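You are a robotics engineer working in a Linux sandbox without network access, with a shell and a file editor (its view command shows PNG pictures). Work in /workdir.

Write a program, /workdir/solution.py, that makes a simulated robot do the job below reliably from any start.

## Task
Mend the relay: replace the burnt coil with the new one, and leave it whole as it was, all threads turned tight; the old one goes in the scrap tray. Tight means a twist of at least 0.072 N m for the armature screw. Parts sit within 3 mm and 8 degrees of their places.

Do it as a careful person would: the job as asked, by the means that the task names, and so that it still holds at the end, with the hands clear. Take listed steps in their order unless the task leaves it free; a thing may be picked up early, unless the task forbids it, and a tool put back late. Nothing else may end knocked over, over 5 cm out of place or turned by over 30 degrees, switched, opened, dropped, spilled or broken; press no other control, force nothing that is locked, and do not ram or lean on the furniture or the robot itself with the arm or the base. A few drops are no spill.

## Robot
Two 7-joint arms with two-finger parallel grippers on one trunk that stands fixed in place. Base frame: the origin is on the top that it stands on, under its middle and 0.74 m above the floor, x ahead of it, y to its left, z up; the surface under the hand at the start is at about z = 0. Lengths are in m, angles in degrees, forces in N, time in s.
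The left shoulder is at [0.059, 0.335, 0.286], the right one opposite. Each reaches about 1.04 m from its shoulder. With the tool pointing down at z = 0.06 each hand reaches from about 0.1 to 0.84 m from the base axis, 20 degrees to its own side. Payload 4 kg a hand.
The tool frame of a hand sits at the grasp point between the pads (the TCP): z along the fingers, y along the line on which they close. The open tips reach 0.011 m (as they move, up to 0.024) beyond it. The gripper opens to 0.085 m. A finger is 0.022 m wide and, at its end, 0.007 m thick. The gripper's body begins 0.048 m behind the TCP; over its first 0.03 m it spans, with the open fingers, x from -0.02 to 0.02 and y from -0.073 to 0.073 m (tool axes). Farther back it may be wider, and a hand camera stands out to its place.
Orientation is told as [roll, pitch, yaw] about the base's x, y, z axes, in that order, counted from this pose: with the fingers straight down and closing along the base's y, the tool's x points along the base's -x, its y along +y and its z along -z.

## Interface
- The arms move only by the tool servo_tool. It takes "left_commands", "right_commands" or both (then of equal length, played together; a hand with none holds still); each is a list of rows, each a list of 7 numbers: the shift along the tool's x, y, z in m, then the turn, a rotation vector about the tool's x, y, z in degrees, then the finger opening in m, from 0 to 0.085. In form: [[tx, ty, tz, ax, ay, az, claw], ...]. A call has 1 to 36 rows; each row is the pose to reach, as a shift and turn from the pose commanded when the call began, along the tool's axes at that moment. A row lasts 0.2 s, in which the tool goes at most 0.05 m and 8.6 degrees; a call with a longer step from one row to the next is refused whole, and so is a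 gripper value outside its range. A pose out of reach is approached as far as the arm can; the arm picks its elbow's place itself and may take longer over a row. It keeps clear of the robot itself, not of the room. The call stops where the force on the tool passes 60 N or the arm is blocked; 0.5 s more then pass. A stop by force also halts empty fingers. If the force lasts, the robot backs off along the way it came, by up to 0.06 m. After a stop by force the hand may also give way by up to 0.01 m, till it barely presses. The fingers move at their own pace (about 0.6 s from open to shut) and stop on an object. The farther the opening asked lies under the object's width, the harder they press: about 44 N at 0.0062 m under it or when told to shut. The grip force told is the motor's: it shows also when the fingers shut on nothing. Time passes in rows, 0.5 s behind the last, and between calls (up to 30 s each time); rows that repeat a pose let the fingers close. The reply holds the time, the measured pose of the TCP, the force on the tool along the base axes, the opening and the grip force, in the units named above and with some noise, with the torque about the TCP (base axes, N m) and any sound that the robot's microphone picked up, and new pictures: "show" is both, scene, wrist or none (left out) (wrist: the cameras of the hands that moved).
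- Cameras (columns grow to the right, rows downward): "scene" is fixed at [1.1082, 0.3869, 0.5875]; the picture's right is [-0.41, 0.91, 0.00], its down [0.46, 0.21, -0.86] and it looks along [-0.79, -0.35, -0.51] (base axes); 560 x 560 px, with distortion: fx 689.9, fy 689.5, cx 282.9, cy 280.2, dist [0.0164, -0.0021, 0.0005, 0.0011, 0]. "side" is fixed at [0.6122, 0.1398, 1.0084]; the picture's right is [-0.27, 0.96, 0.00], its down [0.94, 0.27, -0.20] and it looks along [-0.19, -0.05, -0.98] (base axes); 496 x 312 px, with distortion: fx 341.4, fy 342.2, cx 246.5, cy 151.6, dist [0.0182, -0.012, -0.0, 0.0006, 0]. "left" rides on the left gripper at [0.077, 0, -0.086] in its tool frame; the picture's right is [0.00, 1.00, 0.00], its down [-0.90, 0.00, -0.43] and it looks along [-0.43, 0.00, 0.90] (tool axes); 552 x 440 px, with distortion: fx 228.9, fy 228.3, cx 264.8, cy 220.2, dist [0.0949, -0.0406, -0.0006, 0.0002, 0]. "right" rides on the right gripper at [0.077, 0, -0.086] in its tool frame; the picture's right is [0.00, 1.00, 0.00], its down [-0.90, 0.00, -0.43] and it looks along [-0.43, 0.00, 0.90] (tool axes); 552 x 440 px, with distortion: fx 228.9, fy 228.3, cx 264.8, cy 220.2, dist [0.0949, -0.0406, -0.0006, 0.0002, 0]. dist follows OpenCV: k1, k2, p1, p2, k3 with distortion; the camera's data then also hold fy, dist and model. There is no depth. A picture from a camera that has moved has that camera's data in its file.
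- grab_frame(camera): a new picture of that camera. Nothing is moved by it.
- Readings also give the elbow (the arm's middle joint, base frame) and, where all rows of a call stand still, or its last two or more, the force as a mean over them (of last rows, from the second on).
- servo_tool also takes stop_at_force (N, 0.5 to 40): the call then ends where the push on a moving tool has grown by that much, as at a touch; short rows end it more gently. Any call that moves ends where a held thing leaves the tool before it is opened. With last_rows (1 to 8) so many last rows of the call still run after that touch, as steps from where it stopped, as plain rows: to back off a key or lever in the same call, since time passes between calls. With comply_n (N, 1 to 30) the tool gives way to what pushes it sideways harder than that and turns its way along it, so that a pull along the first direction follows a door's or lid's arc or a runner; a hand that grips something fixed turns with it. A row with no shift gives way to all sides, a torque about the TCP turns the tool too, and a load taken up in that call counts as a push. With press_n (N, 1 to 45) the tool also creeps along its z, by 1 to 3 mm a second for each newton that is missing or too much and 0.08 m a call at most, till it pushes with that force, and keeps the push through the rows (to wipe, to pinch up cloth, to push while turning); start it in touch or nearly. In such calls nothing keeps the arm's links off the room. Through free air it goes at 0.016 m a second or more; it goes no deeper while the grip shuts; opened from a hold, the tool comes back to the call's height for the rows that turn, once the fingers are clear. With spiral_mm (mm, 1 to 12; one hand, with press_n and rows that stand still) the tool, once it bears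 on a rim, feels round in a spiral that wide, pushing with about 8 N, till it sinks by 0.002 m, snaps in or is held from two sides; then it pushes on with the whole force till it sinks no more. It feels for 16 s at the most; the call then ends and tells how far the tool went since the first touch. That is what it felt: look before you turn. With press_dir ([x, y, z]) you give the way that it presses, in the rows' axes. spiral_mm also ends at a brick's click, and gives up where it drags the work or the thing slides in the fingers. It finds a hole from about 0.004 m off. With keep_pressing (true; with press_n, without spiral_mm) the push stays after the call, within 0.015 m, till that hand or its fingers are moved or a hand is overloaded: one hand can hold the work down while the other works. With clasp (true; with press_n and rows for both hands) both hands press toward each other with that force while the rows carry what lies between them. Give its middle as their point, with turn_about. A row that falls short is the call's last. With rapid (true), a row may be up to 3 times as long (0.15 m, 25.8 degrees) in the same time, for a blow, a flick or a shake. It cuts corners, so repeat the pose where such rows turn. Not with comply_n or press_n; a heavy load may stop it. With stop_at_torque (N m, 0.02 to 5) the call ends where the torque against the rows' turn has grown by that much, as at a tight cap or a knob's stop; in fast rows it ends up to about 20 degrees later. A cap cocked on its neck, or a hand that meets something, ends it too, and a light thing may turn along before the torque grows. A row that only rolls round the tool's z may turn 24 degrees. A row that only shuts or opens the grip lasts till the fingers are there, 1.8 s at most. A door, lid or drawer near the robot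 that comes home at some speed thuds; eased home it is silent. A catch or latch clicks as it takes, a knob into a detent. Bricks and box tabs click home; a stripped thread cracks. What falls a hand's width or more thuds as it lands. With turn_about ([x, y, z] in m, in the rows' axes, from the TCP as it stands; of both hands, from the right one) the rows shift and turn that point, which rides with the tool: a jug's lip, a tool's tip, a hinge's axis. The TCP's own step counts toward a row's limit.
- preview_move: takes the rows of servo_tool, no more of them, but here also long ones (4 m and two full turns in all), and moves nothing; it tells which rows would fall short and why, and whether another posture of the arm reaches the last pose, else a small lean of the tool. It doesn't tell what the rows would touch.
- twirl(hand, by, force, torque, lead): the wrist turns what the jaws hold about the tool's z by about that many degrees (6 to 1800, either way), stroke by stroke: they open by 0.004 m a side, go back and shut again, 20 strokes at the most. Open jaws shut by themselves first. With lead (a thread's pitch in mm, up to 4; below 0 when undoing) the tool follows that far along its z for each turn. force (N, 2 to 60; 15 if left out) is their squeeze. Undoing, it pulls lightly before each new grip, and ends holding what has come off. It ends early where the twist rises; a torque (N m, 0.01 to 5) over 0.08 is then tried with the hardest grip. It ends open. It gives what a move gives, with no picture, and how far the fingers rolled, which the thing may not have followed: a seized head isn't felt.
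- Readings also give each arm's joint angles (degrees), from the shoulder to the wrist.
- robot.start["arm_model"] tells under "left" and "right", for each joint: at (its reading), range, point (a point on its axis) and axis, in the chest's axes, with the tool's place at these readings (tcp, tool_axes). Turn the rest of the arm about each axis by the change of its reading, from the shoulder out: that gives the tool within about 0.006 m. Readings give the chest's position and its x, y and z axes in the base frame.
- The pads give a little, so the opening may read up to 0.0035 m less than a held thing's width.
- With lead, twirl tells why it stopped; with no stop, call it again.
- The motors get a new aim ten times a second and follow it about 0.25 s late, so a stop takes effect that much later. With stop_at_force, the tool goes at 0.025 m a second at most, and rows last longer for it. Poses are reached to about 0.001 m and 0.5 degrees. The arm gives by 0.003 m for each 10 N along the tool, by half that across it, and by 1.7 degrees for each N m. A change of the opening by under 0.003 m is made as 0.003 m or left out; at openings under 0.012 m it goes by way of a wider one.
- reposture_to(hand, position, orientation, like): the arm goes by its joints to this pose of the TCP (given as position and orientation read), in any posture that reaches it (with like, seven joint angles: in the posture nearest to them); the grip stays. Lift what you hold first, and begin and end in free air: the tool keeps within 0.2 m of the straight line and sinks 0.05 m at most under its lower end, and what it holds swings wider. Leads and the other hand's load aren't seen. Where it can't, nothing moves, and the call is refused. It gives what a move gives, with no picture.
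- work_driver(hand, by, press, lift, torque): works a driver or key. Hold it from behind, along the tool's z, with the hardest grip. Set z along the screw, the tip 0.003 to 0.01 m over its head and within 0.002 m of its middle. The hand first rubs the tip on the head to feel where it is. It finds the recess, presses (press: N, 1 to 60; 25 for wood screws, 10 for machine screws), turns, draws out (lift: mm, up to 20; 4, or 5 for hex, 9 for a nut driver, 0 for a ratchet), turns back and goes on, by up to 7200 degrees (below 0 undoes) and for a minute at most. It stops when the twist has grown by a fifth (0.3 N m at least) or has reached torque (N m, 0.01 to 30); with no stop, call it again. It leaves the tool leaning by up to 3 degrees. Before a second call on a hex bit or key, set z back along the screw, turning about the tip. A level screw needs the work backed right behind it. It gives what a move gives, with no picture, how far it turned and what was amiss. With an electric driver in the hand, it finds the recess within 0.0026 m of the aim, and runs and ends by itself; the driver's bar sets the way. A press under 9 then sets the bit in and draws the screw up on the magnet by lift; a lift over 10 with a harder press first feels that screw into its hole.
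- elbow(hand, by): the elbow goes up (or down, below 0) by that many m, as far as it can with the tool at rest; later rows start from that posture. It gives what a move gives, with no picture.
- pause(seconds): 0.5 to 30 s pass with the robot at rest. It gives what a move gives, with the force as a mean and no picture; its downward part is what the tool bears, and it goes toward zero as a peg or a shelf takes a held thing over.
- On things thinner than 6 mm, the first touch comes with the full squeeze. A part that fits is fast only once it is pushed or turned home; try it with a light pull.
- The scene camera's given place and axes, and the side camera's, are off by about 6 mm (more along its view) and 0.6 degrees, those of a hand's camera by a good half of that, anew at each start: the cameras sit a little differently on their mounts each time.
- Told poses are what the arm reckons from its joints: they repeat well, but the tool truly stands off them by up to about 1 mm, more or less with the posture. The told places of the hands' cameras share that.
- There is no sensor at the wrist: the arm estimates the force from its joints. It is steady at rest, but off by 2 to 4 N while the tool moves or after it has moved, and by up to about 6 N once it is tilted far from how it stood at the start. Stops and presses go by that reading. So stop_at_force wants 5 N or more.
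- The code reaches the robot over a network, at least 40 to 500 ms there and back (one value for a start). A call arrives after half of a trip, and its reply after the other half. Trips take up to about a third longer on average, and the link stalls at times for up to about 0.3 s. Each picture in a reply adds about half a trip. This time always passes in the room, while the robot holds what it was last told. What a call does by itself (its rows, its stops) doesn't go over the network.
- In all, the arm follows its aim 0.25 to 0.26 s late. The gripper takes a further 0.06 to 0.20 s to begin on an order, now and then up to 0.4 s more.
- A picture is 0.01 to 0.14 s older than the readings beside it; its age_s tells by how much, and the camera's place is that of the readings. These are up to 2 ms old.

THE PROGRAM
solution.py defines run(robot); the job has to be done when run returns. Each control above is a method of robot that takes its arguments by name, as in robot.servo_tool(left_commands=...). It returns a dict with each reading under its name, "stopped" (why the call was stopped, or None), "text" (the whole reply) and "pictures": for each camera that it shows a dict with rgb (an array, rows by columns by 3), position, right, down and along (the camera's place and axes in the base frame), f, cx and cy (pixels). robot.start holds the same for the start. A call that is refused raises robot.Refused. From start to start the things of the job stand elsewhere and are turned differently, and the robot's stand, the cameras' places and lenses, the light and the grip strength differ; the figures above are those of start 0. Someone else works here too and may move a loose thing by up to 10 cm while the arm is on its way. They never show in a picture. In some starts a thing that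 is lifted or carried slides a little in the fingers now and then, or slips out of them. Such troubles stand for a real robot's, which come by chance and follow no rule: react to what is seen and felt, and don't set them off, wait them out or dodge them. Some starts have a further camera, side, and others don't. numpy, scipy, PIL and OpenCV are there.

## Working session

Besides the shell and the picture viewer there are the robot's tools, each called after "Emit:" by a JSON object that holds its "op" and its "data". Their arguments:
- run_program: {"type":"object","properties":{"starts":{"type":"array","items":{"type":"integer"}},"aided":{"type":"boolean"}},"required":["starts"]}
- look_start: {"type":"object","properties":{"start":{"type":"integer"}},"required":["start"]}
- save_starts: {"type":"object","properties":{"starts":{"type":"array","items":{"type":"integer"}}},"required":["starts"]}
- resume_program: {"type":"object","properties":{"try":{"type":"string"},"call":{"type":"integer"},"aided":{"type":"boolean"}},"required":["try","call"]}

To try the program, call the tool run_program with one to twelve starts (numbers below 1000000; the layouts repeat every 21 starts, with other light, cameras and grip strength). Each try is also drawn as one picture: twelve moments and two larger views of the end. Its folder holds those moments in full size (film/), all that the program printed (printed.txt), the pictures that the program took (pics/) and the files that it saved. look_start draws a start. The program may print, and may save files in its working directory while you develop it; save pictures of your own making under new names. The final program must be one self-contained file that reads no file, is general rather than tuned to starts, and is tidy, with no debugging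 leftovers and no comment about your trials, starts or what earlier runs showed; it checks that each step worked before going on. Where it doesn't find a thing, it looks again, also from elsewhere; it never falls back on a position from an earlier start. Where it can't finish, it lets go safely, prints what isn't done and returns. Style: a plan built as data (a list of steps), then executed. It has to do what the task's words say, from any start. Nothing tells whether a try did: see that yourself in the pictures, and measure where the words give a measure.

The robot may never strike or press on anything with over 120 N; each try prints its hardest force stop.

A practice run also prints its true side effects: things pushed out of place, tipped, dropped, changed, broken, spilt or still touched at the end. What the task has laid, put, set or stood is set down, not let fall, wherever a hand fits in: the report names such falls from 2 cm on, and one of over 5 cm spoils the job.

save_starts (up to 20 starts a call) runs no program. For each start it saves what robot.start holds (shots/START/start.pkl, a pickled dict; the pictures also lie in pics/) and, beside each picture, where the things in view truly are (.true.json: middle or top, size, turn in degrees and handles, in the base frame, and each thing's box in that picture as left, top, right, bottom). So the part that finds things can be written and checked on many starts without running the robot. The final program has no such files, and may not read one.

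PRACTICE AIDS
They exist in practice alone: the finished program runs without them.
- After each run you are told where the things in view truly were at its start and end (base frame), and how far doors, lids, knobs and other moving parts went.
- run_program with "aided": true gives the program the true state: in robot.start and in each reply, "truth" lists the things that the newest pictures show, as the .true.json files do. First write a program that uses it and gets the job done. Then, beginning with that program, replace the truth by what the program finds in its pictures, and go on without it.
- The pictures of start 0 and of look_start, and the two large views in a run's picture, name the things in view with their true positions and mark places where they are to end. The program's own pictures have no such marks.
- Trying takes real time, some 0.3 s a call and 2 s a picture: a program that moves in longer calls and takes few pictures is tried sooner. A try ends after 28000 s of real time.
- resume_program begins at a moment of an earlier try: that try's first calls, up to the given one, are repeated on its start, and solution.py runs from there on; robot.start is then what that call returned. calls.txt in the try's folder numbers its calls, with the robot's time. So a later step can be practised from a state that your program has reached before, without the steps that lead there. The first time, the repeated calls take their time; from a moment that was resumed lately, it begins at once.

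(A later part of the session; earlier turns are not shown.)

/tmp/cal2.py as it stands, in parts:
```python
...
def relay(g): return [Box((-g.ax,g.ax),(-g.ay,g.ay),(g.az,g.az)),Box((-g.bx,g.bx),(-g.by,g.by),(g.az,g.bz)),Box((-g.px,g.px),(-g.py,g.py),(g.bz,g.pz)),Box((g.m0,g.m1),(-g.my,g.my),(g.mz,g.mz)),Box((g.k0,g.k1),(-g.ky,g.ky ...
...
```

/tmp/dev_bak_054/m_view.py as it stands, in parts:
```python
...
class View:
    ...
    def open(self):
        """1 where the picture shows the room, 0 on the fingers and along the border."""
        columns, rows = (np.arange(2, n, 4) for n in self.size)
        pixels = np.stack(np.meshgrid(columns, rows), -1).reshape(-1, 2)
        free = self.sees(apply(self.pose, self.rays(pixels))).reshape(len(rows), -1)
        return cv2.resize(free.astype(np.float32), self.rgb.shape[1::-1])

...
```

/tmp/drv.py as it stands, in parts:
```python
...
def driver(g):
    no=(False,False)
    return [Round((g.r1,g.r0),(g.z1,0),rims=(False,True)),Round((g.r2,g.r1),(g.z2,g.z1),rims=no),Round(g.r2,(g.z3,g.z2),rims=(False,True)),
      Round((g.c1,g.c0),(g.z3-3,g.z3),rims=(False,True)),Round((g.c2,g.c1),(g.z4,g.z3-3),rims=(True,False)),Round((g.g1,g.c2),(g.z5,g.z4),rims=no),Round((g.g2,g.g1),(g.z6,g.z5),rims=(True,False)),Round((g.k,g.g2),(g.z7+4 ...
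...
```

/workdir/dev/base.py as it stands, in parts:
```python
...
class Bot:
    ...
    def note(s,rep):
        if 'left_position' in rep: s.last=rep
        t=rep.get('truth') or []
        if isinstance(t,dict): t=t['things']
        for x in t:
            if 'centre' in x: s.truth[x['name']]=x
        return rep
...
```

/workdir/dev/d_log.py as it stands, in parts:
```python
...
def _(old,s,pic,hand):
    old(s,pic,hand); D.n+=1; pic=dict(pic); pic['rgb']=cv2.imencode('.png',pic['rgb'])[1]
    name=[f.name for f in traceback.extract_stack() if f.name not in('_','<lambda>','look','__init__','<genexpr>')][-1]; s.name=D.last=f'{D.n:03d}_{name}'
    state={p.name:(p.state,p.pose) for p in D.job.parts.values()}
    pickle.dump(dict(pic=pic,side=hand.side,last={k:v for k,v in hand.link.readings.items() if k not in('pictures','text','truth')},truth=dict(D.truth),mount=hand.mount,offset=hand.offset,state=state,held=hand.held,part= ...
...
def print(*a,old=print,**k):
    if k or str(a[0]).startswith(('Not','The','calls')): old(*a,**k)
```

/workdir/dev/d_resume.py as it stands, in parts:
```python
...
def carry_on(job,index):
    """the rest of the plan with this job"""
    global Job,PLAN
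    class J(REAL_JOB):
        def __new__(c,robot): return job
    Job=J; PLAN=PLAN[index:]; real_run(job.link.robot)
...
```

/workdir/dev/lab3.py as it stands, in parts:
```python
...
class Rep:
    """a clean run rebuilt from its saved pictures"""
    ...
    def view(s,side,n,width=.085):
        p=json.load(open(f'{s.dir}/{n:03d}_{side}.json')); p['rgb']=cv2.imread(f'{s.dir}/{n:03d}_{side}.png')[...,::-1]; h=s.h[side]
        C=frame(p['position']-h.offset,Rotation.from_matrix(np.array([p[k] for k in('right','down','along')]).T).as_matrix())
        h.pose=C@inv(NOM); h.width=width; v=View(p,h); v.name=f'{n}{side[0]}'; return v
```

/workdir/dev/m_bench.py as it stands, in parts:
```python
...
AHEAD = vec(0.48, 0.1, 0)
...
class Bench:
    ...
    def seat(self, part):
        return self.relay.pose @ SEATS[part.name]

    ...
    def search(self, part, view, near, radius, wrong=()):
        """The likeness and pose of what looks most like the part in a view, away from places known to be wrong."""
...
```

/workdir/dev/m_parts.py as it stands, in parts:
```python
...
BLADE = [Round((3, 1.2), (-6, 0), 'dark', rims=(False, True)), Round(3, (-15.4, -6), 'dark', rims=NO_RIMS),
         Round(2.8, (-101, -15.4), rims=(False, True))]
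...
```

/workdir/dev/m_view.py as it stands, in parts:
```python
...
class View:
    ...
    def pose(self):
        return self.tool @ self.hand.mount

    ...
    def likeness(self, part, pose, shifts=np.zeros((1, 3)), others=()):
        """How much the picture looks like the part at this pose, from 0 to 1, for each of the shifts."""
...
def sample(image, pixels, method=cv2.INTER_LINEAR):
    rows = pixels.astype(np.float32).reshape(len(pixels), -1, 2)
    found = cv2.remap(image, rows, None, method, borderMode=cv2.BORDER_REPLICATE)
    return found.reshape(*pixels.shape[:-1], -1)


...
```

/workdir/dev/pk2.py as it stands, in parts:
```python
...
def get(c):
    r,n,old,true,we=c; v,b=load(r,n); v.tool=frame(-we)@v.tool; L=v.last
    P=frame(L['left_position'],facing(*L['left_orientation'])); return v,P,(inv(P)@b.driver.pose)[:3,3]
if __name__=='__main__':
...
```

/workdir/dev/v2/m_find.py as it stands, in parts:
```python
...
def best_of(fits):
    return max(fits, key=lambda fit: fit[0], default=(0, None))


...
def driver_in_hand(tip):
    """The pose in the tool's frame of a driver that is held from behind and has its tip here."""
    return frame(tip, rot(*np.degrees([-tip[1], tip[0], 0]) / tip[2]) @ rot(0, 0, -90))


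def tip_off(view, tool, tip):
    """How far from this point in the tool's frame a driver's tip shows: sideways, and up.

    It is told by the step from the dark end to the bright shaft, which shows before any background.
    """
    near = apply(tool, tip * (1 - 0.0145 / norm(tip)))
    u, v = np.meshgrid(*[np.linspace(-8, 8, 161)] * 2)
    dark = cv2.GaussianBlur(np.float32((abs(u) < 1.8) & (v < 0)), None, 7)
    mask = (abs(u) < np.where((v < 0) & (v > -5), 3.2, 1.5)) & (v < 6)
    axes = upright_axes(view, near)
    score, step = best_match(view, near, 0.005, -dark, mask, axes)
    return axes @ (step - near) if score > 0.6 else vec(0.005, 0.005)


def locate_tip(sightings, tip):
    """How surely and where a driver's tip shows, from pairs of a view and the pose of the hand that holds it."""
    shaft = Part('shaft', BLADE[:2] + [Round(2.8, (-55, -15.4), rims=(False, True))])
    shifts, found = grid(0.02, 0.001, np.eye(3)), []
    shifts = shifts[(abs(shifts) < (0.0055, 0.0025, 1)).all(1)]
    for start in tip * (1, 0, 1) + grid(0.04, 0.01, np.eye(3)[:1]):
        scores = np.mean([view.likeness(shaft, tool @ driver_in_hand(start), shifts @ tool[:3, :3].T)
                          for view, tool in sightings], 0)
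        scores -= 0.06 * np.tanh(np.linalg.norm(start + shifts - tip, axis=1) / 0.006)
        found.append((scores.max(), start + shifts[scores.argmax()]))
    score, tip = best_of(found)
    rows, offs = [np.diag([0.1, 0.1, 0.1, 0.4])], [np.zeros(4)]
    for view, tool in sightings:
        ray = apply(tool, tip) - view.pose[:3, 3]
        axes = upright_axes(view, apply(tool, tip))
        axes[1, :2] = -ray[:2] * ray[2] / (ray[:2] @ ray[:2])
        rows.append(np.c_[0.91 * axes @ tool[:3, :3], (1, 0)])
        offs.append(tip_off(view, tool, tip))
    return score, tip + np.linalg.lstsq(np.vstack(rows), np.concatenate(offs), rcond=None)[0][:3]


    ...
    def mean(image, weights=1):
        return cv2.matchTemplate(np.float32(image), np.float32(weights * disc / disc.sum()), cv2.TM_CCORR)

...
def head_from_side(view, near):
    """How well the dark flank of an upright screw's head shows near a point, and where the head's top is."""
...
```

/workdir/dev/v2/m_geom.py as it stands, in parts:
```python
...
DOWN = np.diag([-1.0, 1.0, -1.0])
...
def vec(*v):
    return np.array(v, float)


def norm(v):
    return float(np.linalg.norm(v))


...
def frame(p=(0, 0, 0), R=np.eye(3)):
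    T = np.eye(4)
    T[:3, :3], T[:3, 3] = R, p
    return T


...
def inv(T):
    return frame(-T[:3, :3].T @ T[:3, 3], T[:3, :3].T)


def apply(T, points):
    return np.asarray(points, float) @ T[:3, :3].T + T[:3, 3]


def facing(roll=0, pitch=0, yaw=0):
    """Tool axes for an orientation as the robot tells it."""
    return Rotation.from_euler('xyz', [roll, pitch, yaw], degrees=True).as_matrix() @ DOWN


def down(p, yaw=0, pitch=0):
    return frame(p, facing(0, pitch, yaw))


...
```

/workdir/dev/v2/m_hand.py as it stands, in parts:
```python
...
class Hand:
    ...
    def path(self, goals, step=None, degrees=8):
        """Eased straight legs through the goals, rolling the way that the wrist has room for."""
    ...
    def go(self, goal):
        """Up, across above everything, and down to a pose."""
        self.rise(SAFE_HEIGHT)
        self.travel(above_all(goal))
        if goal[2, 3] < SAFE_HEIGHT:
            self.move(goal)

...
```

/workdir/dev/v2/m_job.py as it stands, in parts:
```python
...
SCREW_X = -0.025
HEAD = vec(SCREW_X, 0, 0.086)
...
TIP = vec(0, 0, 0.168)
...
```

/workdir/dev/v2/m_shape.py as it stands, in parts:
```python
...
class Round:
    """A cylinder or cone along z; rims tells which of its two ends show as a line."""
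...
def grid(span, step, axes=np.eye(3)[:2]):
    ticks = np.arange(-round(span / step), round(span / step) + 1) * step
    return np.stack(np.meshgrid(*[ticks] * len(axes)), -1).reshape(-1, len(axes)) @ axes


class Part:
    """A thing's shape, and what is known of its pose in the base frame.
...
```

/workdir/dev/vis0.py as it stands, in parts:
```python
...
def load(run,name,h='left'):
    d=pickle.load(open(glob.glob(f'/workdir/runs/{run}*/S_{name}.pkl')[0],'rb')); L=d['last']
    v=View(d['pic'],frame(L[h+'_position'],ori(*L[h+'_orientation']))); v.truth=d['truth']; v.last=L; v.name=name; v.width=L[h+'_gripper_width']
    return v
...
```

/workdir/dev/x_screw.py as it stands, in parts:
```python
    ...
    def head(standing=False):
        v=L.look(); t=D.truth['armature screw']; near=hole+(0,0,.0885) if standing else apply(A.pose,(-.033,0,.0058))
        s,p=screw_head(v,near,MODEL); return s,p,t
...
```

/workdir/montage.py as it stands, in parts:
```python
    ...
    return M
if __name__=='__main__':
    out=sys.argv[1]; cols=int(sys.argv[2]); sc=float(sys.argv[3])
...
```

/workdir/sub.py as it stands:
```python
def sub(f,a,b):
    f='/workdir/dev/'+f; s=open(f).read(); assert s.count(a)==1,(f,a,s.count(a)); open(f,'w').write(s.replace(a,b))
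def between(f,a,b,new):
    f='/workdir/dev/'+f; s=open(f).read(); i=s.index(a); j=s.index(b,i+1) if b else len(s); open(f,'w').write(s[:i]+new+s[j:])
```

View /workdir/m.png

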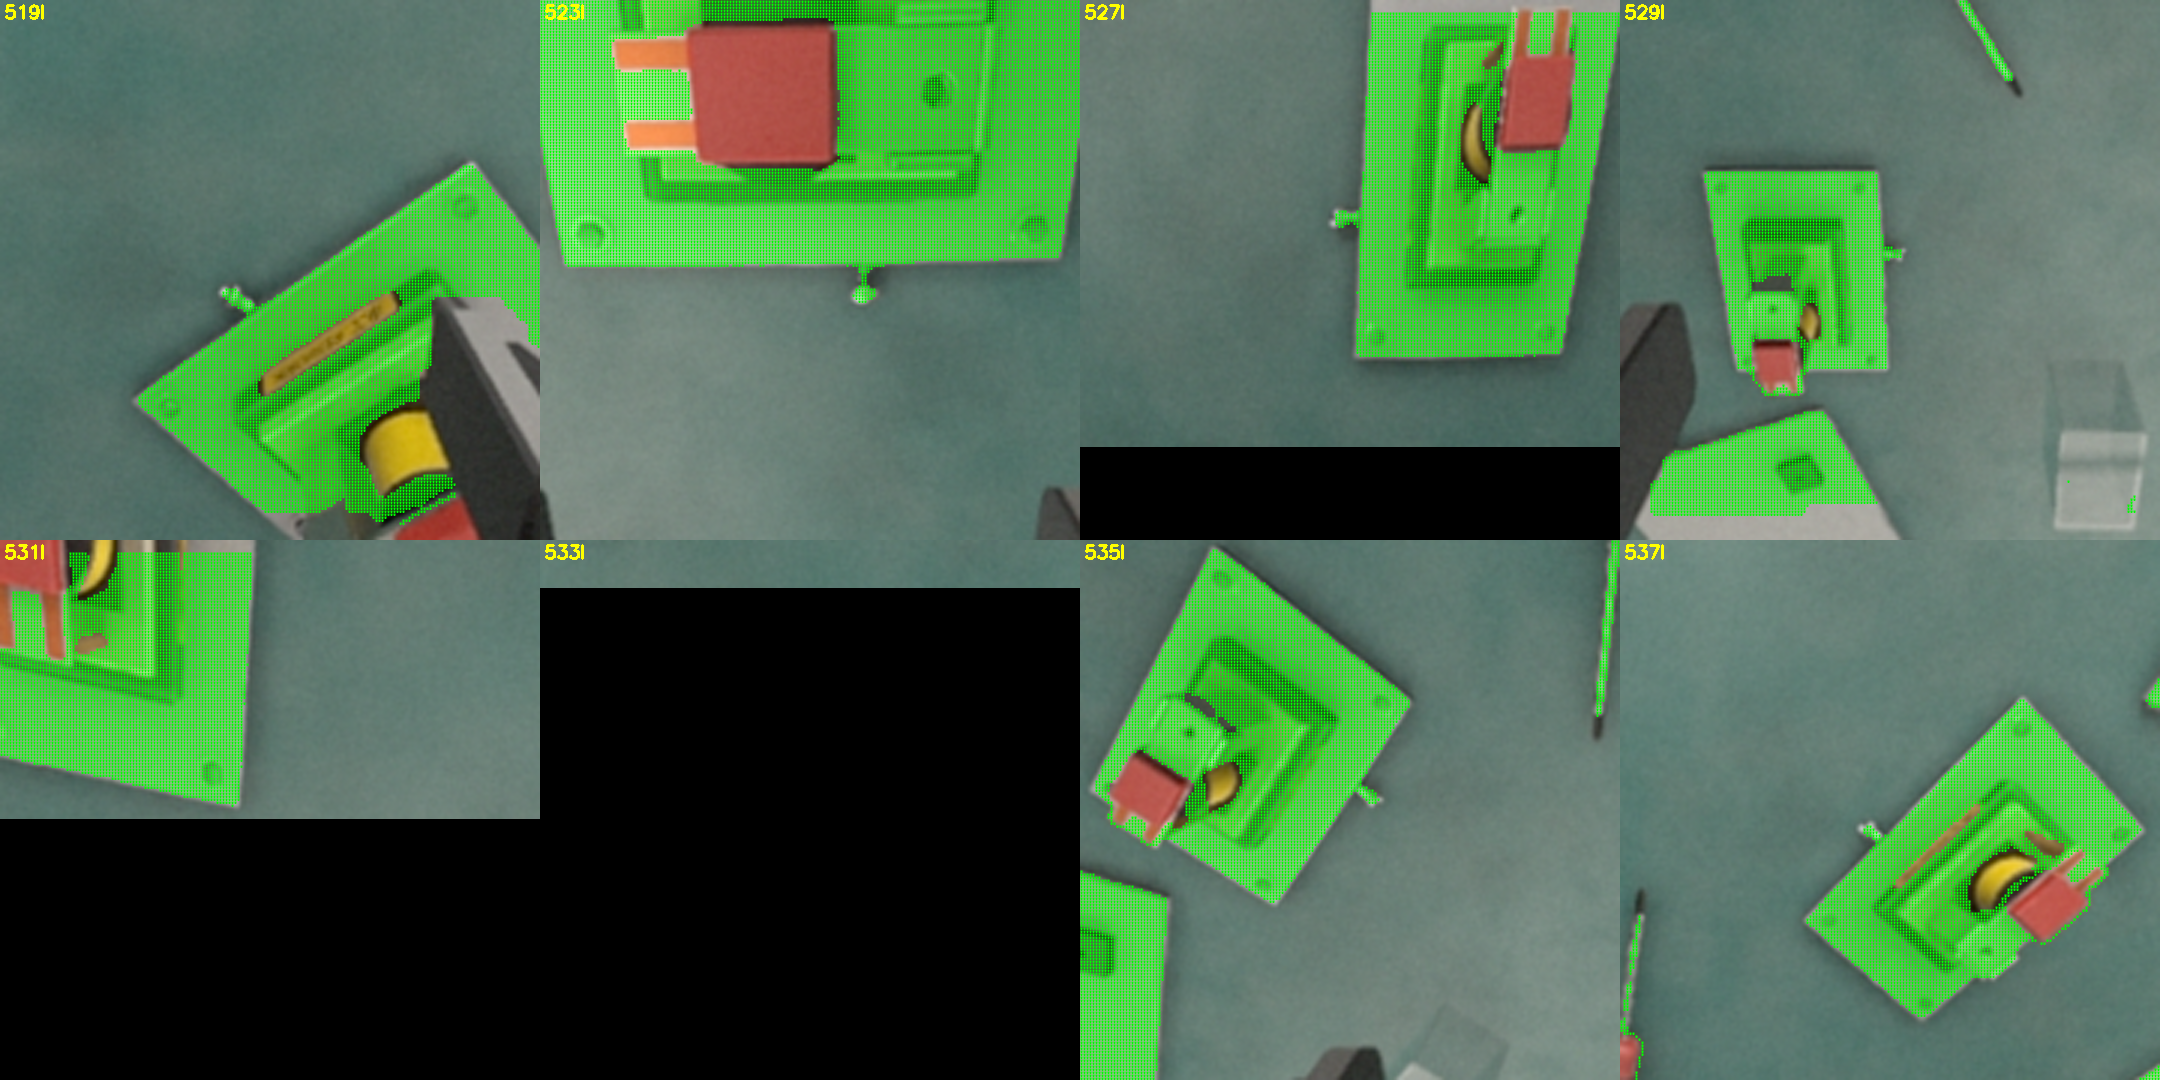

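```bash
cd /workdir && cat > /tmp/tipset.py <<'E'
from lab3 import *
import re,random
def cases():
    out=[]
    for f in sorted(glob.glob('/workdir/runs/0[5-8]*/log.txt')):
        run=f.split('/')[-2].replace('_start','/')
        if int(run[:3])<58: continue
        for l in open(f):
            m=re.search(r'\]  (tip|peek) (\d+) ([\d.]+) \[(.*)\] true (-?[\d.]+)',l)
            if m: out.append((run,m[1],int(m[2]),float(m[3]),np.array(m[4].split(),float),float(m[5])))
    return out
def get(c):
    run,kind,n=c[:3]; S=[]
    for k in range(n-2*(kind=='tip'),n+1):
        v,b=load(run,k); L=v.last; P=frame(L['left_position'],facing(*L['left_orientation'])); S.append((v,P))
    return S,(inv(P)@b.driver.pose)[:3,3]
if __name__=='__main__':
    C=cases(); print(len(C)); sc=np.array([c[3] for c in C]); e=np.array([c[4][2]-c[5] for c in C]); z=np.array([c[5] for c in C])
    print(np.percentile(sc,[0,2,5,25,50,95]),np.percentile(e,[0,2,5,50,95,98,100]),np.percentile(z,[0,2,10,50,90,98,100]))
    for c in C:
        if c[3]<.3 or abs(c[4][2]-c[5])>3.5: print(c)
E
./py /tmp/tipset.py
```

```text
274
[0.31 0.37 0.4  0.47 0.53 0.61] [-3.7  -2.91 -2.62 -1.45 -0.41  0.13  1.56] [-12.9  -12.3   -9.07  -0.7    2.97   4.25   5.1 ]
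('075/123', 'peek', 24, 0.53, array([-1.11, -0.07, -0.1 ]), 3.6)
```

Emit:
{"op": "save_starts", "data": {"starts": [157]}}

```text
shots/157: start.pkl, pics/000_scene.true.json, pics/000_right.true.json, pics/000_left.true.json, pics/000_side.true.json
```

```bash
cd /workdir && cat > /tmp/e2.py <<'E'
from sub import *
sub('m_find.py','''def tip_off(view, tool, tip):
    """How far from this point in the tool's frame a driver's tip shows: sideways, and up.

    It is told by the step from the dark end to the bright shaft, which shows before any background.
    """
''','''def tip_step(view, tool, tip):
    """How well a driver's tip shows near this point in the tool's frame, and how far from it: sideways, and up.

    It is told by the step from the dark end to the bright shaft, which shows before any background.
    """
''')
sub('m_find.py','''    return axes @ (step - near) if score > 0.6 else vec(0.005, 0.005)
''','''    return score, axes @ (step - near)


def tip_off(view, tool, tip):
    score, off = tip_step(view, tool, tip)
    return off if score > 0.6 else vec(0.005, 0.005)
''')
E
./py /tmp/e2.py; cat > /tmp/t150b.py <<'E'
import sys; sys.path.insert(0,'/tmp')
from tipset import *
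shaft = Part('shaft', BLADE[:2] + [Round(2.8, (-55, -15.4), rims=(False, True))])
def cands(sightings,tip):
    shifts, found = grid(0.005, 0.001, np.eye(3)), []
    shifts = shifts[abs(shifts[:,1]) < 0.0025]
    starts=grid(0.04,0.01,np.eye(3)[::2]); starts=starts[abs(starts[:,2])<.025]+(tip[0],0,(tip+TIP)[2]/2)
    for start in starts:
        scores = np.mean([view.likeness(shaft, tool @ driver_in_hand(start), shifts @ tool[:3, :3].T) for view, tool in sightings], 0)
        scores -= 0.06 * np.tanh(np.linalg.norm(start + shifts - tip, axis=1) / 0.006)
        found.append((scores.max(), start + shifts[scores.argmax()]))
    found.sort(key=lambda f:-f[0])
    return [(round(s,2),round(np.mean([tip_step(v,T,t)[0] for v,T in sightings]),2),tuple(int(round(x)) for x in (t-TIP)*1e3)) for s,t in found[:4]]
def P(x): return ' '.join(f'{a:.2f}/{b:.2f}{c}' for a,b,c in x)
if __name__=='__main__':
    r=Rep('083/150'); b=r.b
    def over(tip,h,roll): return b.relay.pose@down((SCREW_X,0,h),roll)@frame(-tip)
    def peek(n): v=r.view('right',n); v.tool=frame((-.00027,.00065,0))@v.tool; return v
    for tip,ns in((TIP,(705,707,709,711)),(TIP+(0,0,.0178),(718,720,722,724))):
        for h,rolls,nn in((.125,(112,),ns[:1]),(.112,(65,150,235),ns[1:])):
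            S=[(peek(n),over(tip,h,ro)) for n,ro in zip(nn,rolls)]; t=time.time(); print(nn,P(cands(S,tip)),round(time.time()-t,1))
    C=cases(); random.seed(1)
    for c in sorted(C,key=lambda c:c[3])[:10]+random.sample(C,22):
        try: S,tip=get(c)
        except Exception as e: continue
        print(c[:4],c[5],P(cands(S,tip)))
E
./py /tmp/t150b.py
```

```text
(705,) 0.32/0.91(2, -2, -13) 0.29/0.91(2, 2, -15) 0.15/0.62(0, -2, -5) 0.12/0.91(5, -2, -13) 0.4
(707, 709, 711) 0.34/0.91(0, -2, -13) 0.29/0.82(1, 0, 22) 0.27/0.91(0, 0, -15) 0.24/0.91(5, 1, -12) 1.1
(718,) 0.20/0.91(0, -2, -13) 0.07/0.63(0, -1, -5) 0.04/0.45(0, 0, 17) 0.02/0.62(-5, -1, -5) 0.4
(720, 722, 724) 0.25/0.95(1, 0, -13) 0.19/0.95(5, 2, -13) 0.09/0.91(-5, -2, -12) 0.09/0.65(1, 0, -5) 1.1
('075/115', 'peek', 38, 0.31) -8.1 0.43/0.91(1, -2, -9) 0.21/0.91(1, -2, -5) 0.20/0.91(4, -2, -10) 0.13/0.91(1, 1, -15)
('080/137', 'peek', 31, 0.32) -8.9 0.36/0.95(2, -2, -10) 0.32/0.95(5, -2, -10) 0.26/0.95(2, -2, -7) 0.22/0.95(5, -2, -7)
('075/111', 'peek', 38, 0.35) -11.0 0.43/0.92(-1, -2, -12) 0.37/0.92(-3, -2, -12) 0.32/0.92(-1, 2, -16) 0.23/0.92(-3, -1, -16)
('075/120', 'peek', 30, 0.35) -10.9 0.41/0.94(-2, -1, -12) 0.26/0.94(-2, -2, -7) 0.23/0.94(-2, 2, -17) 0.21/0.94(-5, -1, -10)
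('081/133', 'peek', 140, 0.36) -6.2 0.43/0.93(0, 0, -8) 0.34/0.93(0, -2, -5) 0.21/0.80(1, 2, -15) 0.12/0.93(-4, -2, -8)
('081/137', 'peek', 40, 0.37) 0.0 0.37/0.96(0, 0, 0) 0.31/0.96(0, 2, -4) 0.20/0.91(0, -2, 6) 0.13/0.63(-1, -2, -14)
('081/137', 'peek', 180, 0.37) -6.6 0.39/0.96(2, -2, -9) 0.34/0.96(2, 0, -7) 0.15/0.66(3, 2, -18) 0.11/0.41(2, -2, 2)
('080/133', 'peek', 51, 0.38) -12.6 0.43/0.91(0, 0, -14) 0.29/0.91(0, 0, -9) 0.24/0.91(-1, 2, -19) 0.18/0.88(5, -2, -8)
('080/137', 'peek', 37, 0.38) -12.3 0.37/0.95(1, -2, -14) 0.28/0.95(2, -2, -10) 0.28/0.95(-2, -2, -14) 0.24/0.88(1, 0, -20)
('081/137', 'peek', 174, 0.38) -3.4 0.38/0.94(2, -2, -5) 0.36/0.94(2, -1, -5) 0.20/0.94(4, -2, -5) 0.20/0.94(4, -2, -5)
('075/121', 'peek', 24, 0.56) 0.6 0.55/0.86(0, 0, 0) 0.32/0.86(0, 0, -5) 0.25/0.86(0, -2, 5) 0.17/0.51(-1, 0, -15)
('075/113', 'peek', 150, 0.42) -3.1 0.52/0.95(-1, -2, -4) 0.44/0.95(-1, -2, -3) 0.27/0.65(-1, 2, -14) 0.26/0.95(-4, -2, -4)
('080/135', 'peek', 30, 0.57) 2.9 0.58/0.73(1, 0, 0) 0.42/0.73(1, 2, -5) 0.33/0.73(0, -2, 5) 0.26/0.78(1, 0, -15)
('075/119', 'peek', 98, 0.51) 3.4 0.53/0.87(-1, -1, 1) 0.45/0.87(-1, -2, 5) 0.29/0.66(0, -2, -7) 0.23/0.58(-1, 2, -15)
('081/144', 'tip', 35, 0.59) -1.8 0.60/0.86(0, -1, -2) 0.46/0.86(0, -1, -6) 0.42/0.86(4, 1, -2) 0.36/0.81(-1, -1, 4)
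('081/141', 'peek', 24, 0.59) -0.1 0.59/0.86(-1, 0, -1) 0.44/0.86(-1, 1, -5) 0.29/0.80(-1, -2, 5) 0.23/0.80(0, 1, -15)
('081/141', 'tip', 152, 0.51) -12.3 0.51/0.87(-1, -1, -14) 0.46/0.87(-1, -1, -12) 0.38/0.54(-1, 0, -24) 0.33/0.87(4, 2, -14)
('081/132', 'peek', 24, 0.48) 3.1 0.48/0.86(0, 0, 0) 0.32/0.86(-2, -2, 5) 0.32/0.78(-1, -1, -5) 0.16/0.86(-5, -1, 1)
('080/128', 'tip', 34, 0.57) -1.1 0.58/0.90(0, 0, -3) 0.51/0.90(0, 0, -6) 0.40/0.59(0, -1, -17) 0.38/0.83(0, -1, 4)
('075/118', 'peek', 100, 0.61) 1.8 0.61/0.92(-3, -1, 1) 0.46/0.92(-5, 0, 1) 0.44/0.92(-3, -1, 5) 0.43/0.87(-3, -2, -5)
('081/143', 'tip', 54, 0.55) -9.0 0.55/0.84(-1, -1, -9) 0.52/0.84(-1, -1, -8) 0.38/0.57(0, -1, -23) 0.35/0.84(4, 1, -9)
('075/111', 'peek', 38, 0.35) -11.0 0.43/0.92(-1, -2, -12) 0.37/0.92(-3, -2, -12) 0.32/0.92(-1, 2, -16) 0.23/0.92(-3, -1, -16)
('081/133', 'tip', 27, 0.45) -4.0 0.44/0.92(0, 0, -6) 0.44/0.92(0, 0, -3) 0.33/0.66(0, 0, -16) 0.32/0.83(4, 2, -8)
('081/137', 'tip', 43, 0.39) -2.6 0.40/0.88(1, 0, -5) 0.40/0.88(1, -1, -3) 0.27/0.88(5, 1, -5) 0.27/0.89(5, 1, -2)
('075/110', 'tip', 32, 0.47) 2.7 0.47/0.82(-2, 0, 0) 0.41/0.82(-2, 0, -5) 0.37/0.59(-2, 0, -15) 0.29/0.82(3, 1, 0)
('081/140', 'peek', 24, 0.58) 4.3 0.58/0.89(0, 1, 1) 0.39/0.80(0, -1, -5) 0.38/0.89(0, -2, 5) 0.21/0.53(0, 2, -15)
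('080/137', 'peek', 37, 0.38) -12.3 0.37/0.95(1, -2, -14) 0.28/0.95(2, -2, -10) 0.28/0.95(-2, -2, -14) 0.24/0.88(1, 0, -20)
('080/131', 'tip', 104, 0.46) 1.6 0.48/0.79(0, -1, -1) 0.41/0.78(0, -1, -5) 0.35/0.58(-1, 0, -15) 0.28/0.79(4, 1, 0)
('075/118', 'peek', 117, 0.59) 1.6 0.60/0.87(-4, -1, 1) 0.43/0.87(-4, 1, -5) 0.41/0.87(-4, -2, 5) 0.25/0.56(-3, -2, -15)
('081/145', 'peek', 123, 0.49) -2.8 0.47/0.86(0, 0, -2) 0.44/0.86(0, 2, -5) 0.19/0.66(-1, -2, 5) 0.17/0.64(0, 0, -17)
('075/124', 'tip', 57, 0.54) -12.2 0.56/0.89(1, 0, -15) 0.46/0.89(1, -1, -12) 0.41/0.70(1, 0, -22) 0.39/0.89(5, 1, -14)
('075/110', 'tip', 105, 0.47) 3.2 0.48/0.81(-1, 0, 0) 0.41/0.81(0, 0, -5) 0.34/0.58(-1, 0, -15) 0.32/0.81(4, 2, 0)
```

```bash
cd /workdir && cp dev/v2/m_find.py dev/m_find.py && cat > /tmp/e3.py <<'E'
from sub import *
sub('m_find.py','''    shifts, found = grid(0.02, 0.001, np.eye(3)), []
    shifts = shifts[(abs(shifts) < (0.0055, 0.0025, 1)).all(1)]
    for start in tip * (1, 0, 1) + grid(0.04, 0.01, np.eye(3)[:1]):
''','''    shifts, starts, found = grid(0.005, 0.001, np.eye(3)), grid(0.04, 0.01, np.eye(3)[::2]), []
    shifts = shifts[abs(shifts[:, 1]) < 0.0025]
    for start in vec(tip[0], 0, (tip + TIP)[2] / 2) + starts[abs(starts[:, 2]) < 0.025]:
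''')
E
./py /tmp/e3.py; cat > /tmp/st157.py <<'E'
from lab3 import *
import base64,zlib
r=Rep('083/157'); b=r.b; L=r.ns['left']
for p in(b.coil,b.armature): p.pose,p.state=b.seat(p),'fitted'
vs=[r.view('left',n) for n in(527,529,531,533,535,537)]
for p in(b.tray,b.driver,b.burnt,b.cover):
    sc,pose=best_of(b.search(p,v,AHEAD if p is not b.cover else apply(b.relay.pose,(.11,.2,0)),.6 if p is not b.cover else .08) for v in vs); p.pose,p.state=pose,'parked'; print(p.name,round(sc,2),p.centre,round(pose[2,2],2))
near=apply(b.relay.pose,HEAD); v=r.view('right',r.ns['right'][9]); sc,head=head_from_side(v,near); print(sc,head-near)
def last(v):
    T=v.tool; return {'left_position':T[:3,3],'left_orientation':Rotation.from_matrix(T[:3,:3]@DOWN).as_euler('xyz',degrees=True),'left_gripper_width':.085}
ovs=[(dict(v.picture,rgb=cv2.imencode('.jpg',v.picture['rgb'],[1,90])[1]),last(v)) for v in(r.view('left',n) for n in L[:3])]
st=dict(parts={k:(p.state,p.pose) for k,p in b.parts.items()},job=dict(driver_place=b.driver.pose,tab_trust=1,tight_head=head[2]-b.top,watch_error=(head-near)*(1,1,0),screw_out=True,head=head[2]-b.top+.0045),
  hands={k:dict(mount=h.mount,offset=h.offset,part=None) for k,h in r.h.items()})
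S=pickle.load(open('/workdir/shots/157/start.pkl','rb')); model={k:S[k] for k in('arm_model','chest position')}
open('/workdir/dev/x_157.py','w').write("\nBLOB=%r\ndef go(job): carry_on(job,9)\n"%base64.b64encode(zlib.compress(pickle.dumps((model,st,ovs)))).decode())
E
./py /tmp/st157.py; sed -i "s/^    old(s,pic,hand); D.n+=1;/    if pic['rgb'].dtype!=np.uint8: s.name=D.last; return old(s,pic,hand)\n    old(s,pic,hand); D.n+=1;/" dev/d_log.py; grep -h " side " runs/081_start140/log.txt | sed -n '10,22p'; ./mk d_log.py d_resume.py x_157.py
```

```text
tray 0.76 [ 0.19 -0.07  0.01] 1.0
driver 0.63 [0.29 0.16 0.01] -0.06
burnt coil 0.62 [ 0.21 -0.08  0.02] 1.0
cover 0.71 [0.62 0.27 0.04] 1.0
0.9412421 [ 0.  0. -0.]
[139 t411]  side 036_peek 0.88 h 87.9 u -0.2 true 0.087 0
[147 t430]  side 037_peek 0.91 h 88.3 u -0.2 true 0.088 0
[155 t449]  side 038_peek 0.87 h 88.8 u -0.3 true 0.088 0
[163 t468]  side 039_peek 0.89 h 89.1 u -0.4 true 0.088 0
[171 t487]  side 040_peek 0.90 h 89.3 u -0.3 true 0.089 0
[179 t506]  side 041_peek 0.88 h 89.4 u -0.1 true 0.089 0
[187 t525]  side 042_peek 0.87 h 89.7 u -0.1 true 0.089 0
[195 t544]  side 043_peek 0.87 h 89.5 u -0.3 true 0.089 0
[248 t669]  tabs 052_ready_coil 0.152 true side 1
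[252 t677]  tabs 053_ready_coil 0.331 true side 89
2472 solution.py
smoke ok
```

Emit:
{"op": "resume_program", "data": {"try": "083_start157", "call": 460, "aided": true}}

```text
start 157: the program ran to its end; ended at 1965 s after 339 calls; force stops 0; side effects: none; picture: runs/085_start157/film.png
truly, at the start (base frame, m): coil middle [0.647, -0.001, 0.029], turned -1.0 degrees; relay armature middle [0.502, 0.07, 0.084], turned 180.0 degrees; armature screw middle [0.475, 0.07, 0.077], turned 180.0 degrees; relay cover middle [0.5, 0.07, 0.06], turned 180.0 degrees; burnt coil middle [0.506, 0.07, 0.053], turned 180.0 degrees; scrap tray top [0.195, -0.072, 0.004], turned 177.0 degrees; leaflet middle [0.494, -0.228, 0.133], turned 177.0 degrees; cross screwdriver middle [0.286, 0.162, 0.015], turned 32.0 degrees; scrap tray middle [0.195, -0.072, 0.015], turned 177.0 degrees
truly, at the end (base frame, m): coil middle [0.506, 0.07, 0.053], turned -180.0 degrees; relay armature middle [0.503, 0.069, 0.084], turned 178.0 degrees; armature screw middle [0.475, 0.07, 0.078], turned 134.0 degrees; relay cover middle [0.5, 0.07, 0.06], turned 180.0 degrees; burnt coil middle [0.21, -0.073, 0.025], turned 177.0 degrees; scrap tray top [0.195, -0.072, 0.004], turned 177.0 degrees; leaflet middle [0.494, -0.228, 0.133], turned 177.0 degrees; cross screwdriver middle [0.287, 0.158, 0.015], turned 31.0 degrees
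The relay is mended.
calls 338 time 1965.3
calls 338 time 1965.3
```

```bash
cd /workdir && ./mk && grep -v " off \| side " runs/085_start157/log.txt | cut -c1-200 | head -130; diff dev/clean_v2.py solution.py
```

```text
2309 solution.py
smoke ok
long lines []
used once ['run']
[0 t0] AT coil [0.506, 0.07, 0.053] yaw -180.0 tilt 0
[0 t0] AT relay armature [0.502, 0.07, 0.084] yaw -180.0 tilt 0
[0 t0] SCREW [0.483, 0.132, 0.004] tilt 74
[0 t0] AT relay cover [0.621, 0.27, 0.036] yaw -180.0 tilt 0
[0 t0] AT burnt coil [0.21, -0.073, 0.025] yaw 177.0 tilt 0
[0 t0] AT kitting board [0.744, 0.02, 0.008] yaw -159.0 tilt 0
[0 t0] AT cross screwdriver [0.286, 0.162, 0.015] yaw 32.0 tilt 0
[0 t0] AT leaflet [0.494, -0.228, 0.133] yaw 177.0 tilt 0
[0 t0] AT scrap tray [0.195, -0.072, 0.015] yaw 177.0 tilt 0
[0 t0] == fit_armature
[4 t1220]  match screw lost 004_find 0.77 d [0.14 0.05 0.  ] err [-0.73  0.55 -0.63] yaw -87.7 tilt 0/74
[4 t1220]  match screw lost 004_find 0.71 d [0.31 0.15 0.  ] err [-1.01  2.13  2.57] yaw -28.0 tilt 106/74
[4 t1220]  search screw 004_find 0.77 [482.27 132.55   3.37] err [-0.73  0.55 -0.63] yaw -87.7 tilt 0/74
[8 t1230]  match screw lost 005_find 0.70 d [1.21 0.51 0.  ] err [ 0.47  1.06 -0.63] yaw -88.0 tilt 0/74
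[12 t1238]  match screw lost 006_look_close 0.74 d [-0.3   0.24  0.  ] err [-0.15  1.06 -0.63] yaw -87.3 tilt 0/74
[12 t1238]  match screw lost 006_look_close 0.68 d [-0.17  0.16  0.  ] err [-1.11  1.38  2.57] yaw 17.0 tilt 106/74
[12 t1238]  search screw 006_look_close 0.74 [482.85 133.06   3.37] err [-0.15  1.06 -0.63] yaw -87.3 tilt 0/74
[16 t1254]  match screw loose 007_pick 0.57 d [0.99 0.85 0.  ] err [ 0.83  1.91 -0.63] yaw -87.4 tilt 0/74
[16 t1254]  match screw loose 007_pick 0.69 d [ 0.07 -0.23  0.  ] err [-0.38 -1.45 -0.63] yaw -73.6 tilt 0/74
[16 t1254]  match screw loose 007_pick 0.72 d [0.07 0.2  0.  ] err [-0.11  0.61  2.57] yaw -13.0 tilt 106/74
[16 t1254]  search screw 007_pick 0.72 [482.89 132.61   6.57] err [-0.11  0.61  2.57] yaw -13.0 tilt 106/74
[16 t1254] TROUBLE Retry the screw has been moved ['fit_armature:1944', 'replace_screw:1849', 'lift:1704', 'pick:1518', 'look:1512']
[16 t1254] == recover
[17 t1257] == fit_armature
[20 t1271]  match screw lost 008_look_close 0.69 d [-0.    1.17  0.  ] err [-0.01  2.23 -0.63] yaw -88.4 tilt 0/74
[20 t1271]  match screw lost 008_look_close 0.70 d [-0.03 -0.01  0.  ] err [-0.2   1.08  2.57] yaw 32.0 tilt 106/74
[20 t1271]  search screw 008_look_close 0.70 [482.8  133.08   6.57] err [-0.2   1.08  2.57] yaw 32.0 tilt 106/74
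[24 t1278]  match screw loose 009_pick 0.63 d [1.09 0.46 0.  ] err [0.88 1.53 2.57] yaw 32.0 tilt 106/74
[24 t1278]  match screw loose 009_pick 0.71 d [ 0.03 -0.11  0.  ] err [-0.47  1.07 -0.63] yaw 76.6 tilt 0/74
[24 t1278]  match screw loose 009_pick 0.70 d [-0.02 -0.02  0.  ] err [-0.36  0.06  2.57] yaw 17.0 tilt 106/74
[24 t1278]  search screw 009_pick 0.71 [482.53 133.07   3.37] err [-0.47  1.07 -0.63] yaw 76.6 tilt 0/74
[25 t1284]  match screw loose 010_pick 0.73 d [-0.98 -0.96  0.  ] err [-0.1   0.57  2.57] yaw 2.0 tilt 106/74
[27 t1288] TROUBLE Retry the fingers met something on their way to the screw ['fit_armature:1944', 'replace_screw:1848', 'lay_screw:1835', 'lift:1704', 'pick:1532']
[27 t1288] == recover
[28 t1291] == fit_armature
[32 t1298]  match screw lost 011_find 0.75 d [ 0.01 -0.01  0.  ] err [-0.58 -1.11 -0.63] yaw -87.8 tilt 0/74
[32 t1298]  match screw lost 011_find 0.65 d [-0.3   0.46  0.  ] err [-1.77  3.09  2.57] yaw 32.0 tilt 106/74
[32 t1298]  search screw 011_find 0.75 [482.42 130.89   3.37] err [-0.58 -1.11 -0.63] yaw -87.8 tilt 0/74
[36 t1304]  match screw lost 012_find 0.75 d [0.18 2.55 0.  ] err [-0.4   1.44 -0.63] yaw 77.5 tilt 0/74
[40 t1312]  match screw lost 013_look_close 0.71 d [-0.19  0.26  0.  ] err [-0.55  1.47 -0.63] yaw 76.2 tilt 0/74
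[40 t1312]  match screw lost 013_look_close 0.68 d [-0.22 -0.52  0.  ] err [-0.74  0.68  2.57] yaw -28.0 tilt 106/74
[40 t1312]  search screw 013_look_close 0.71 [482.45 133.47   3.37] err [-0.55  1.47 -0.63] yaw 76.2 tilt 0/74
[44 t1328]  match screw loose 014_pick 0.75 d [-0.02 -2.12  0.  ] err [-0.57 -0.65 -0.63] yaw -73.9 tilt 0/74
[45 t1332]  match screw loose 015_pick 0.77 d [-0.33  1.01  0.  ] err [-0.9   0.36 -0.63] yaw -74.2 tilt 0/74
[51 t1342]  close left True 0.0091 [-0.9, 0.1, -0.5] [0.3, -0.1, -76.1] q [  29.   42.    7.  104.   -8.   34. -120.]
[52 t1343] INHAND armature screw left [-11.89   0.23  21.92] belief [-10.93   0.    21.86] yaw 3.0 tilt 74 z 0.015
[53 t1346] REFUSED reposture_to it found no way there; nothing moved
[61 t1364]  lower screw 1.7 [474.8  87.1] q [-48.  91. -69. 108.   6.  27. 100.] err [-0.29 -0.84  1.7 ] yaw -70.8 tilt 74/0
[62 t1365] SCREW [0.475, 0.07, 0.082] tilt 0
[63 t1368] == tighten_screw
[68 t1380]  match driver parked 016_pick 0.69 d [1.85 2.17 0.  ] err [ 1.35 -0.16 -3.48] yaw -0.3 tilt 0/0
[69 t1382]  match driver parked 017_pick 0.73 d [-0.89 -0.51  0.  ] err [ 0.46 -0.67 -3.48] yaw -0.1 tilt 0/0
[74 t1390]  match driver parked 018_pick 0.77 d [-0.83 -0.52  0.  ] err [-0.37 -1.19 -3.48] yaw -0.4 tilt 0/0
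[75 t1391]  close right True 0.0281 [-0.1, 0.9, 0.0] [0.3, -0.2, -148.1] q [ 66.  48.  -1.  89.   1.  43. -36.]
[76 t1393] INHAND cross screwdriver right [18.85 -0.4  11.04] belief [19.12  0.   14.52] yaw 32.0 tilt 0 z 0.025
[77 t1394] SLIDE cross screwdriver right [ 17.23   6.96 105.98] belief [19.12  0.   14.52] yaw 30.0 tilt 22 z 0.015
[77 t1394] STOPPED stopped in row 5 (right hand): the held thing left the tool; the commanded pose is now the measured one
[77 t1394] TROUBLE Slipped the driver slipped from the right hand ['tighten_screw:2223', 'fetch_driver:2045', 'rise:297', 'play:252', 'send:221', 'check_hold:216']
[77 t1394] == recover
[78 t1396] AT cross screwdriver [0.288, 0.153, 0.015] yaw 30.0 tilt 22
[79 t1398] == tighten_screw
[83 t1406]  match armature lost 019_find 0.77 d [ 2.25 -0.05  0.  ] err [ 0.57 -0.97 -0.63] yaw 1.3 tilt 0/0
[83 t1406]  match armature lost 019_find 0.60 d [3.68 0.36 8.  ] err [-35.72 -42.74 -69.63] yaw 1.8 tilt 180/0
[83 t1406]  search armature 019_find 0.77 [503.57  68.03  83.37] err [ 0.57 -0.97 -0.63] yaw 1.3 tilt 0/0
[85 t1425]  match armature lost 020_find 0.74 d [-2.21  0.03  0.  ] err [-1.64 -0.94 -0.63] yaw 1.4 tilt 0/0
[87 t1430]  match driver lost 021_find 0.59 d [0.07 0.04 0.  ] err [-0.58  1.32 -3.48] yaw 0.9 tilt 0/22
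[87 t1430]  search driver 021_find 0.59 [287.42 154.32  11.52] err [-0.58  1.32 -3.48] yaw 0.9 tilt 0/22
[90 t1436]  match driver lost 022_find 0.72 d [-0.36 -0.52  0.  ] err [-0.94  0.8  -3.48] yaw 0.3 tilt 0/22
[95 t1446]  match driver parked 023_pick 0.72 d [1.61 0.87 0.  ] err [ 0.67  1.66 -3.48] yaw 0.9 tilt 0/22
[96 t1448]  match driver parked 024_pick 0.72 d [-0.47 -0.36  0.  ] err [ 0.2   1.3  -3.48] yaw 1.0 tilt 0/22
[100 t1454]  match driver parked 025_pick 0.75 d [-1.07 -0.55  0.  ] err [-0.87  0.74 -3.48] yaw 0.6 tilt 0/22
[101 t1456]  close right True 0.0281 [-0.1, 0.7, 1.2] [0.0, -0.1, -149.0] q [ 65.  48.  -2.  91.   2.  42. -36.]
[102 t1457] INHAND cross screwdriver right [19.49  1.16 10.77] belief [19.05  0.   14.66] yaw 30.0 tilt 22 z 0.026
[105 t1465]  hold 026_review_hold 0.57 err [ 1.57  3.07 -1.61] yaw 1.2 tilt 45/48
[109 t1475]  close left True 0.0293 [-2.8, 0.3, 1.2] [41.9, -0.1, -171.5] q [-32.  19.  -4. 132. -48.  56.  56.]
[110 t1477] INHAND cross screwdriver left [-2.36  3.36 67.27] belief [ 0.  0. 67.] yaw -83.0 tilt 48 z 0.128
[117 t1493]  peek 027 0.57 [-2.5   1.18  0.48] true 1.8
[123 t1506]  tip 030 0.57 [-2.38  0.21  0.52] true 2.1
[131 t1524]  stroke 1 6 head 89.4 False d 115.0 top 0.089
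[139 t1541] SLIDE cross screwdriver left [-1.31  3.4  63.83] belief [-0.95  0.09 67.53] yaw -73.0 tilt 86 z 0.198
[139 t1541]  stroke 1 6 head 88.8 False d 179.0 top 0.088
[147 t1555]  peek 034 0.50 [-2.17 -2.56 -2.4 ] true -1.9
[153 t1568]  tip 037 0.57 [-1.49 -0.03 -2.88] true -1.5
[161 t1587]  stroke 1 6 head 88.4 False d 179.0 top 0.088
[169 t1604]  stroke 1 6 head 88.0 False d 180.0 top 0.087
[177 t1622]  stroke 1 6 head 87.6 False d 178.0 top 0.087
[185 t1639]  stroke 1 6 head 87.3 False d 180.0 top 0.087
[193 t1657]  stroke 1 6 head 86.9 False d 179.0 top 0.086
[201 t1674]  stroke 1 6 head 86.5 False d 179.0 top 0.086
[206 t1688]  stroke 1 6 head 86.1 False d 179.0 top 0.085
[209 t1697] SLIDE cross screwdriver left [-3.1  3.9 59.6] belief [-0.58 -0.01 64.12] yaw 141.0 tilt 86 z 0.185
[211 t1702]  stroke 1 6 head 85.7 False d 96.0 top 0.085
[219 t1715]  peek 047 0.51 [-1.99 -1.43 -6.71] true -5.8
[225 t1729]  tip 050 0.54 [-1.89 -0.37 -6.69] true -5.8
[233 t1749]  stroke 1 6 head 85.5 False d 180.0 top 0.085
[241 t1766]  stroke 1 6 head 85.0 False d 179.0 top 0.084
[249 t1783]  stroke 1 6 head 84.8 False d 89.0 top 0.084
[253 t1793] STOPPED torque stopped in row 28 (l [0.0, -0.15, -0.02] 14.7
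[254 t1796] STOPPED torque stopped in row 9 (le [-0.21, 0.0, -0.16] 16.3
[256 t1800]  stroke 1 6 head 84.5 True d 83.0 top 0.084
[264 t1816]  stroke 1 6 head 84.5 False d 1.0 top 0.084
[270 t1825] STOPPED torque stopped in row 8 (le [0.04, -0.02, -0.12] -60.9
[271 t1827] STOPPED torque stopped in row 9 (le [-0.14, -0.22, -0.01] -60.0
[273 t1831]  stroke 1 6 head 84.5 True d 4.0 top 0.084
[279 t1839] STOPPED torque stopped in row 9 (le [-0.15, -0.13, 0.02] -57.8
[280 t1842] STOPPED torque stopped in row 10 (l [0.11, 0.01, -0.17] -53.9
[282 t1846]  stroke 1 6 head 84.5 True d 7.0 top 0.084
[287 t1851] == return_driver
[298 t1878]  close right True 0.0285 [-2.5, 0.9, -0.3] [0.3, -45.3, 97.7] q [ 42.  39.  -6. 102. -77.  31. -62.]
[304 t1893]  hold 059_review_hold 0.64 err [-0.56  0.22 -2.85] yaw 1.1 tilt 0/21
[306 t1899]  lower driver 0.5 [268.81 148.97] q [ 66.  48.  -0.  90.   1.  43. -35.] err [-1.22  0.5  -2.99] yaw 1.1 tilt 0/20
[307 t1901] AT cross screwdriver [0.287, 0.158, 0.015] yaw 31.0 tilt 22
[309 t1904]  match driver parked 060_release 0.74 d [2.13 0.22 0.  ] err [ 0.63  1.89 -3.48] yaw 1.0 tilt 0/22
[309 t1904] == fit_cover
[314 t1913]  match cover parked 061_pick 0.66 d [-0.15  0.98  0.  ] err [-0.39 -0.52 -0.68] yaw -0.1 tilt 0/0
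[318 t1922]  lower None 0.9 [601.4 269.2] q [ 6. 44.  0. 82.  0. 54. -6.] None
[320 t1924]  match cover parked 062_pick 0.65 d [-0.5 -0.   0. ] err [-0.89 -0.53 -0.68] yaw -0.1 tilt 0/0
[321 t1929]  match cover parked 063_pick 0.62 d [-0.3  -0.16  0.  ] err [-1.19 -0.68 -0.68] yaw -0.1 tilt 0/0
[325 t1937]  close left True 0.0547 [-0.3, 0.1, -0.1] [0.1, -0.2, 179.9] q [ 6. 50.  0. 80. -0. 51. -6.]
[326 t1939] INHAND relay cover left [ 0.45 -0.53 14.5 ] belief [-0.04  0.   15.28] yaw 180.0 tilt 0 z 0.048
[332 t1955]  lower cover 0.5 [499.5  69.4] q [ 31.  42.   0.  91.  -0.  47. -30.] err [-0.59 -0.6  -0.18] yaw -0.1 tilt 0/0
[333 t1957] TEXT ['heard: snap']
[333 t1957]  press 15 {} [499.   69.2  74.8] [-5.9, 1.8, 12.4]
[334 t1959] AT relay cover [0.5, 0.07, 0.06] yaw 180.0 tilt 0
[336 t1962] == clear_hands
[338 t1965] END {'coil': ([0.506, 0.07, 0.053], -180.0, 0), 'relay armature': ([0.503, 0.069, 0.084], 178.0, 0), 'armature screw': ([0.475, 0.07, 0.078], 134.0, 0), 'relay cover': ([0.5, 0.07, 0.06], 
583c583
<         self.hand, self.tool, self.fingers = hand, hand.pose, fingers(hand.width)
---
>         self.picture, self.hand, self.tool, self.fingers = picture, hand, hand.pose, fingers(hand.width)
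623a624,635
>     def without(self, solids, pose):
>         """The view with a shape that stands on the table painted over in the colour that lies around it."""
>         pixels = np.indices(self.rgb.shape[1::-1]).T
>         table = apply(inv(pose), self.on_level(pixels, pose[2, 3]))
>         inside = np.uint8(hidden(solids, table, apply(inv(pose), self.pose[:3, 3]))).reshape(pixels.shape[:2])
>         around = self.rgb[cv2.dilate(inside, np.ones((7, 7))) > inside]
>         if not len(around):
>             return self
>         view = View({**self.picture, 'rgb': np.where(inside[..., None], np.median(around, 0), self.rgb)}, self.hand)
>         view.tool, view.fingers = self.tool, self.fingers
>         return view
> 
807a820
> FOOTING = [Box((-81.3, 81.3), (-56.4, 56.4), (-1, 7.5))]
987,989c1000,1002
<     shifts, found = grid(0.02, 0.001, np.eye(3)), []
<     shifts = shifts[(abs(shifts) < (0.0055, 0.0025, 1)).all(1)]
<     for start in tip * (1, 0, 1) + grid(0.04, 0.01, np.eye(3)[:1]):
---
>     shifts, starts, found = grid(0.005, 0.001, np.eye(3)), grid(0.04, 0.01, np.eye(3)[::2]), []
>     shifts = shifts[abs(shifts[:, 1]) < 0.0025]
>     for start in vec(tip[0], 0, (tip + TIP)[2] / 2) + starts[abs(starts[:, 2]) < 0.025]:
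1148a1162,1165
>     def view_for(self, part, view):
>         """The screw is as grey as the relay's plate and may lie against it, so for the screw that is painted out."""
>         return view.without(FOOTING, self.relay.pose) if part is self.screw else view
> 
1161c1178
<         kinds, starts = [[pose]], [pose]
---
>         view, kinds, starts = self.view_for(part, view), [[pose]], [pose]
1188c1205
<         core, found = (part.points + part.middle) / 2, []
---
>         view, core, found = self.view_for(part, view), (part.points + part.middle) / 2, []
```

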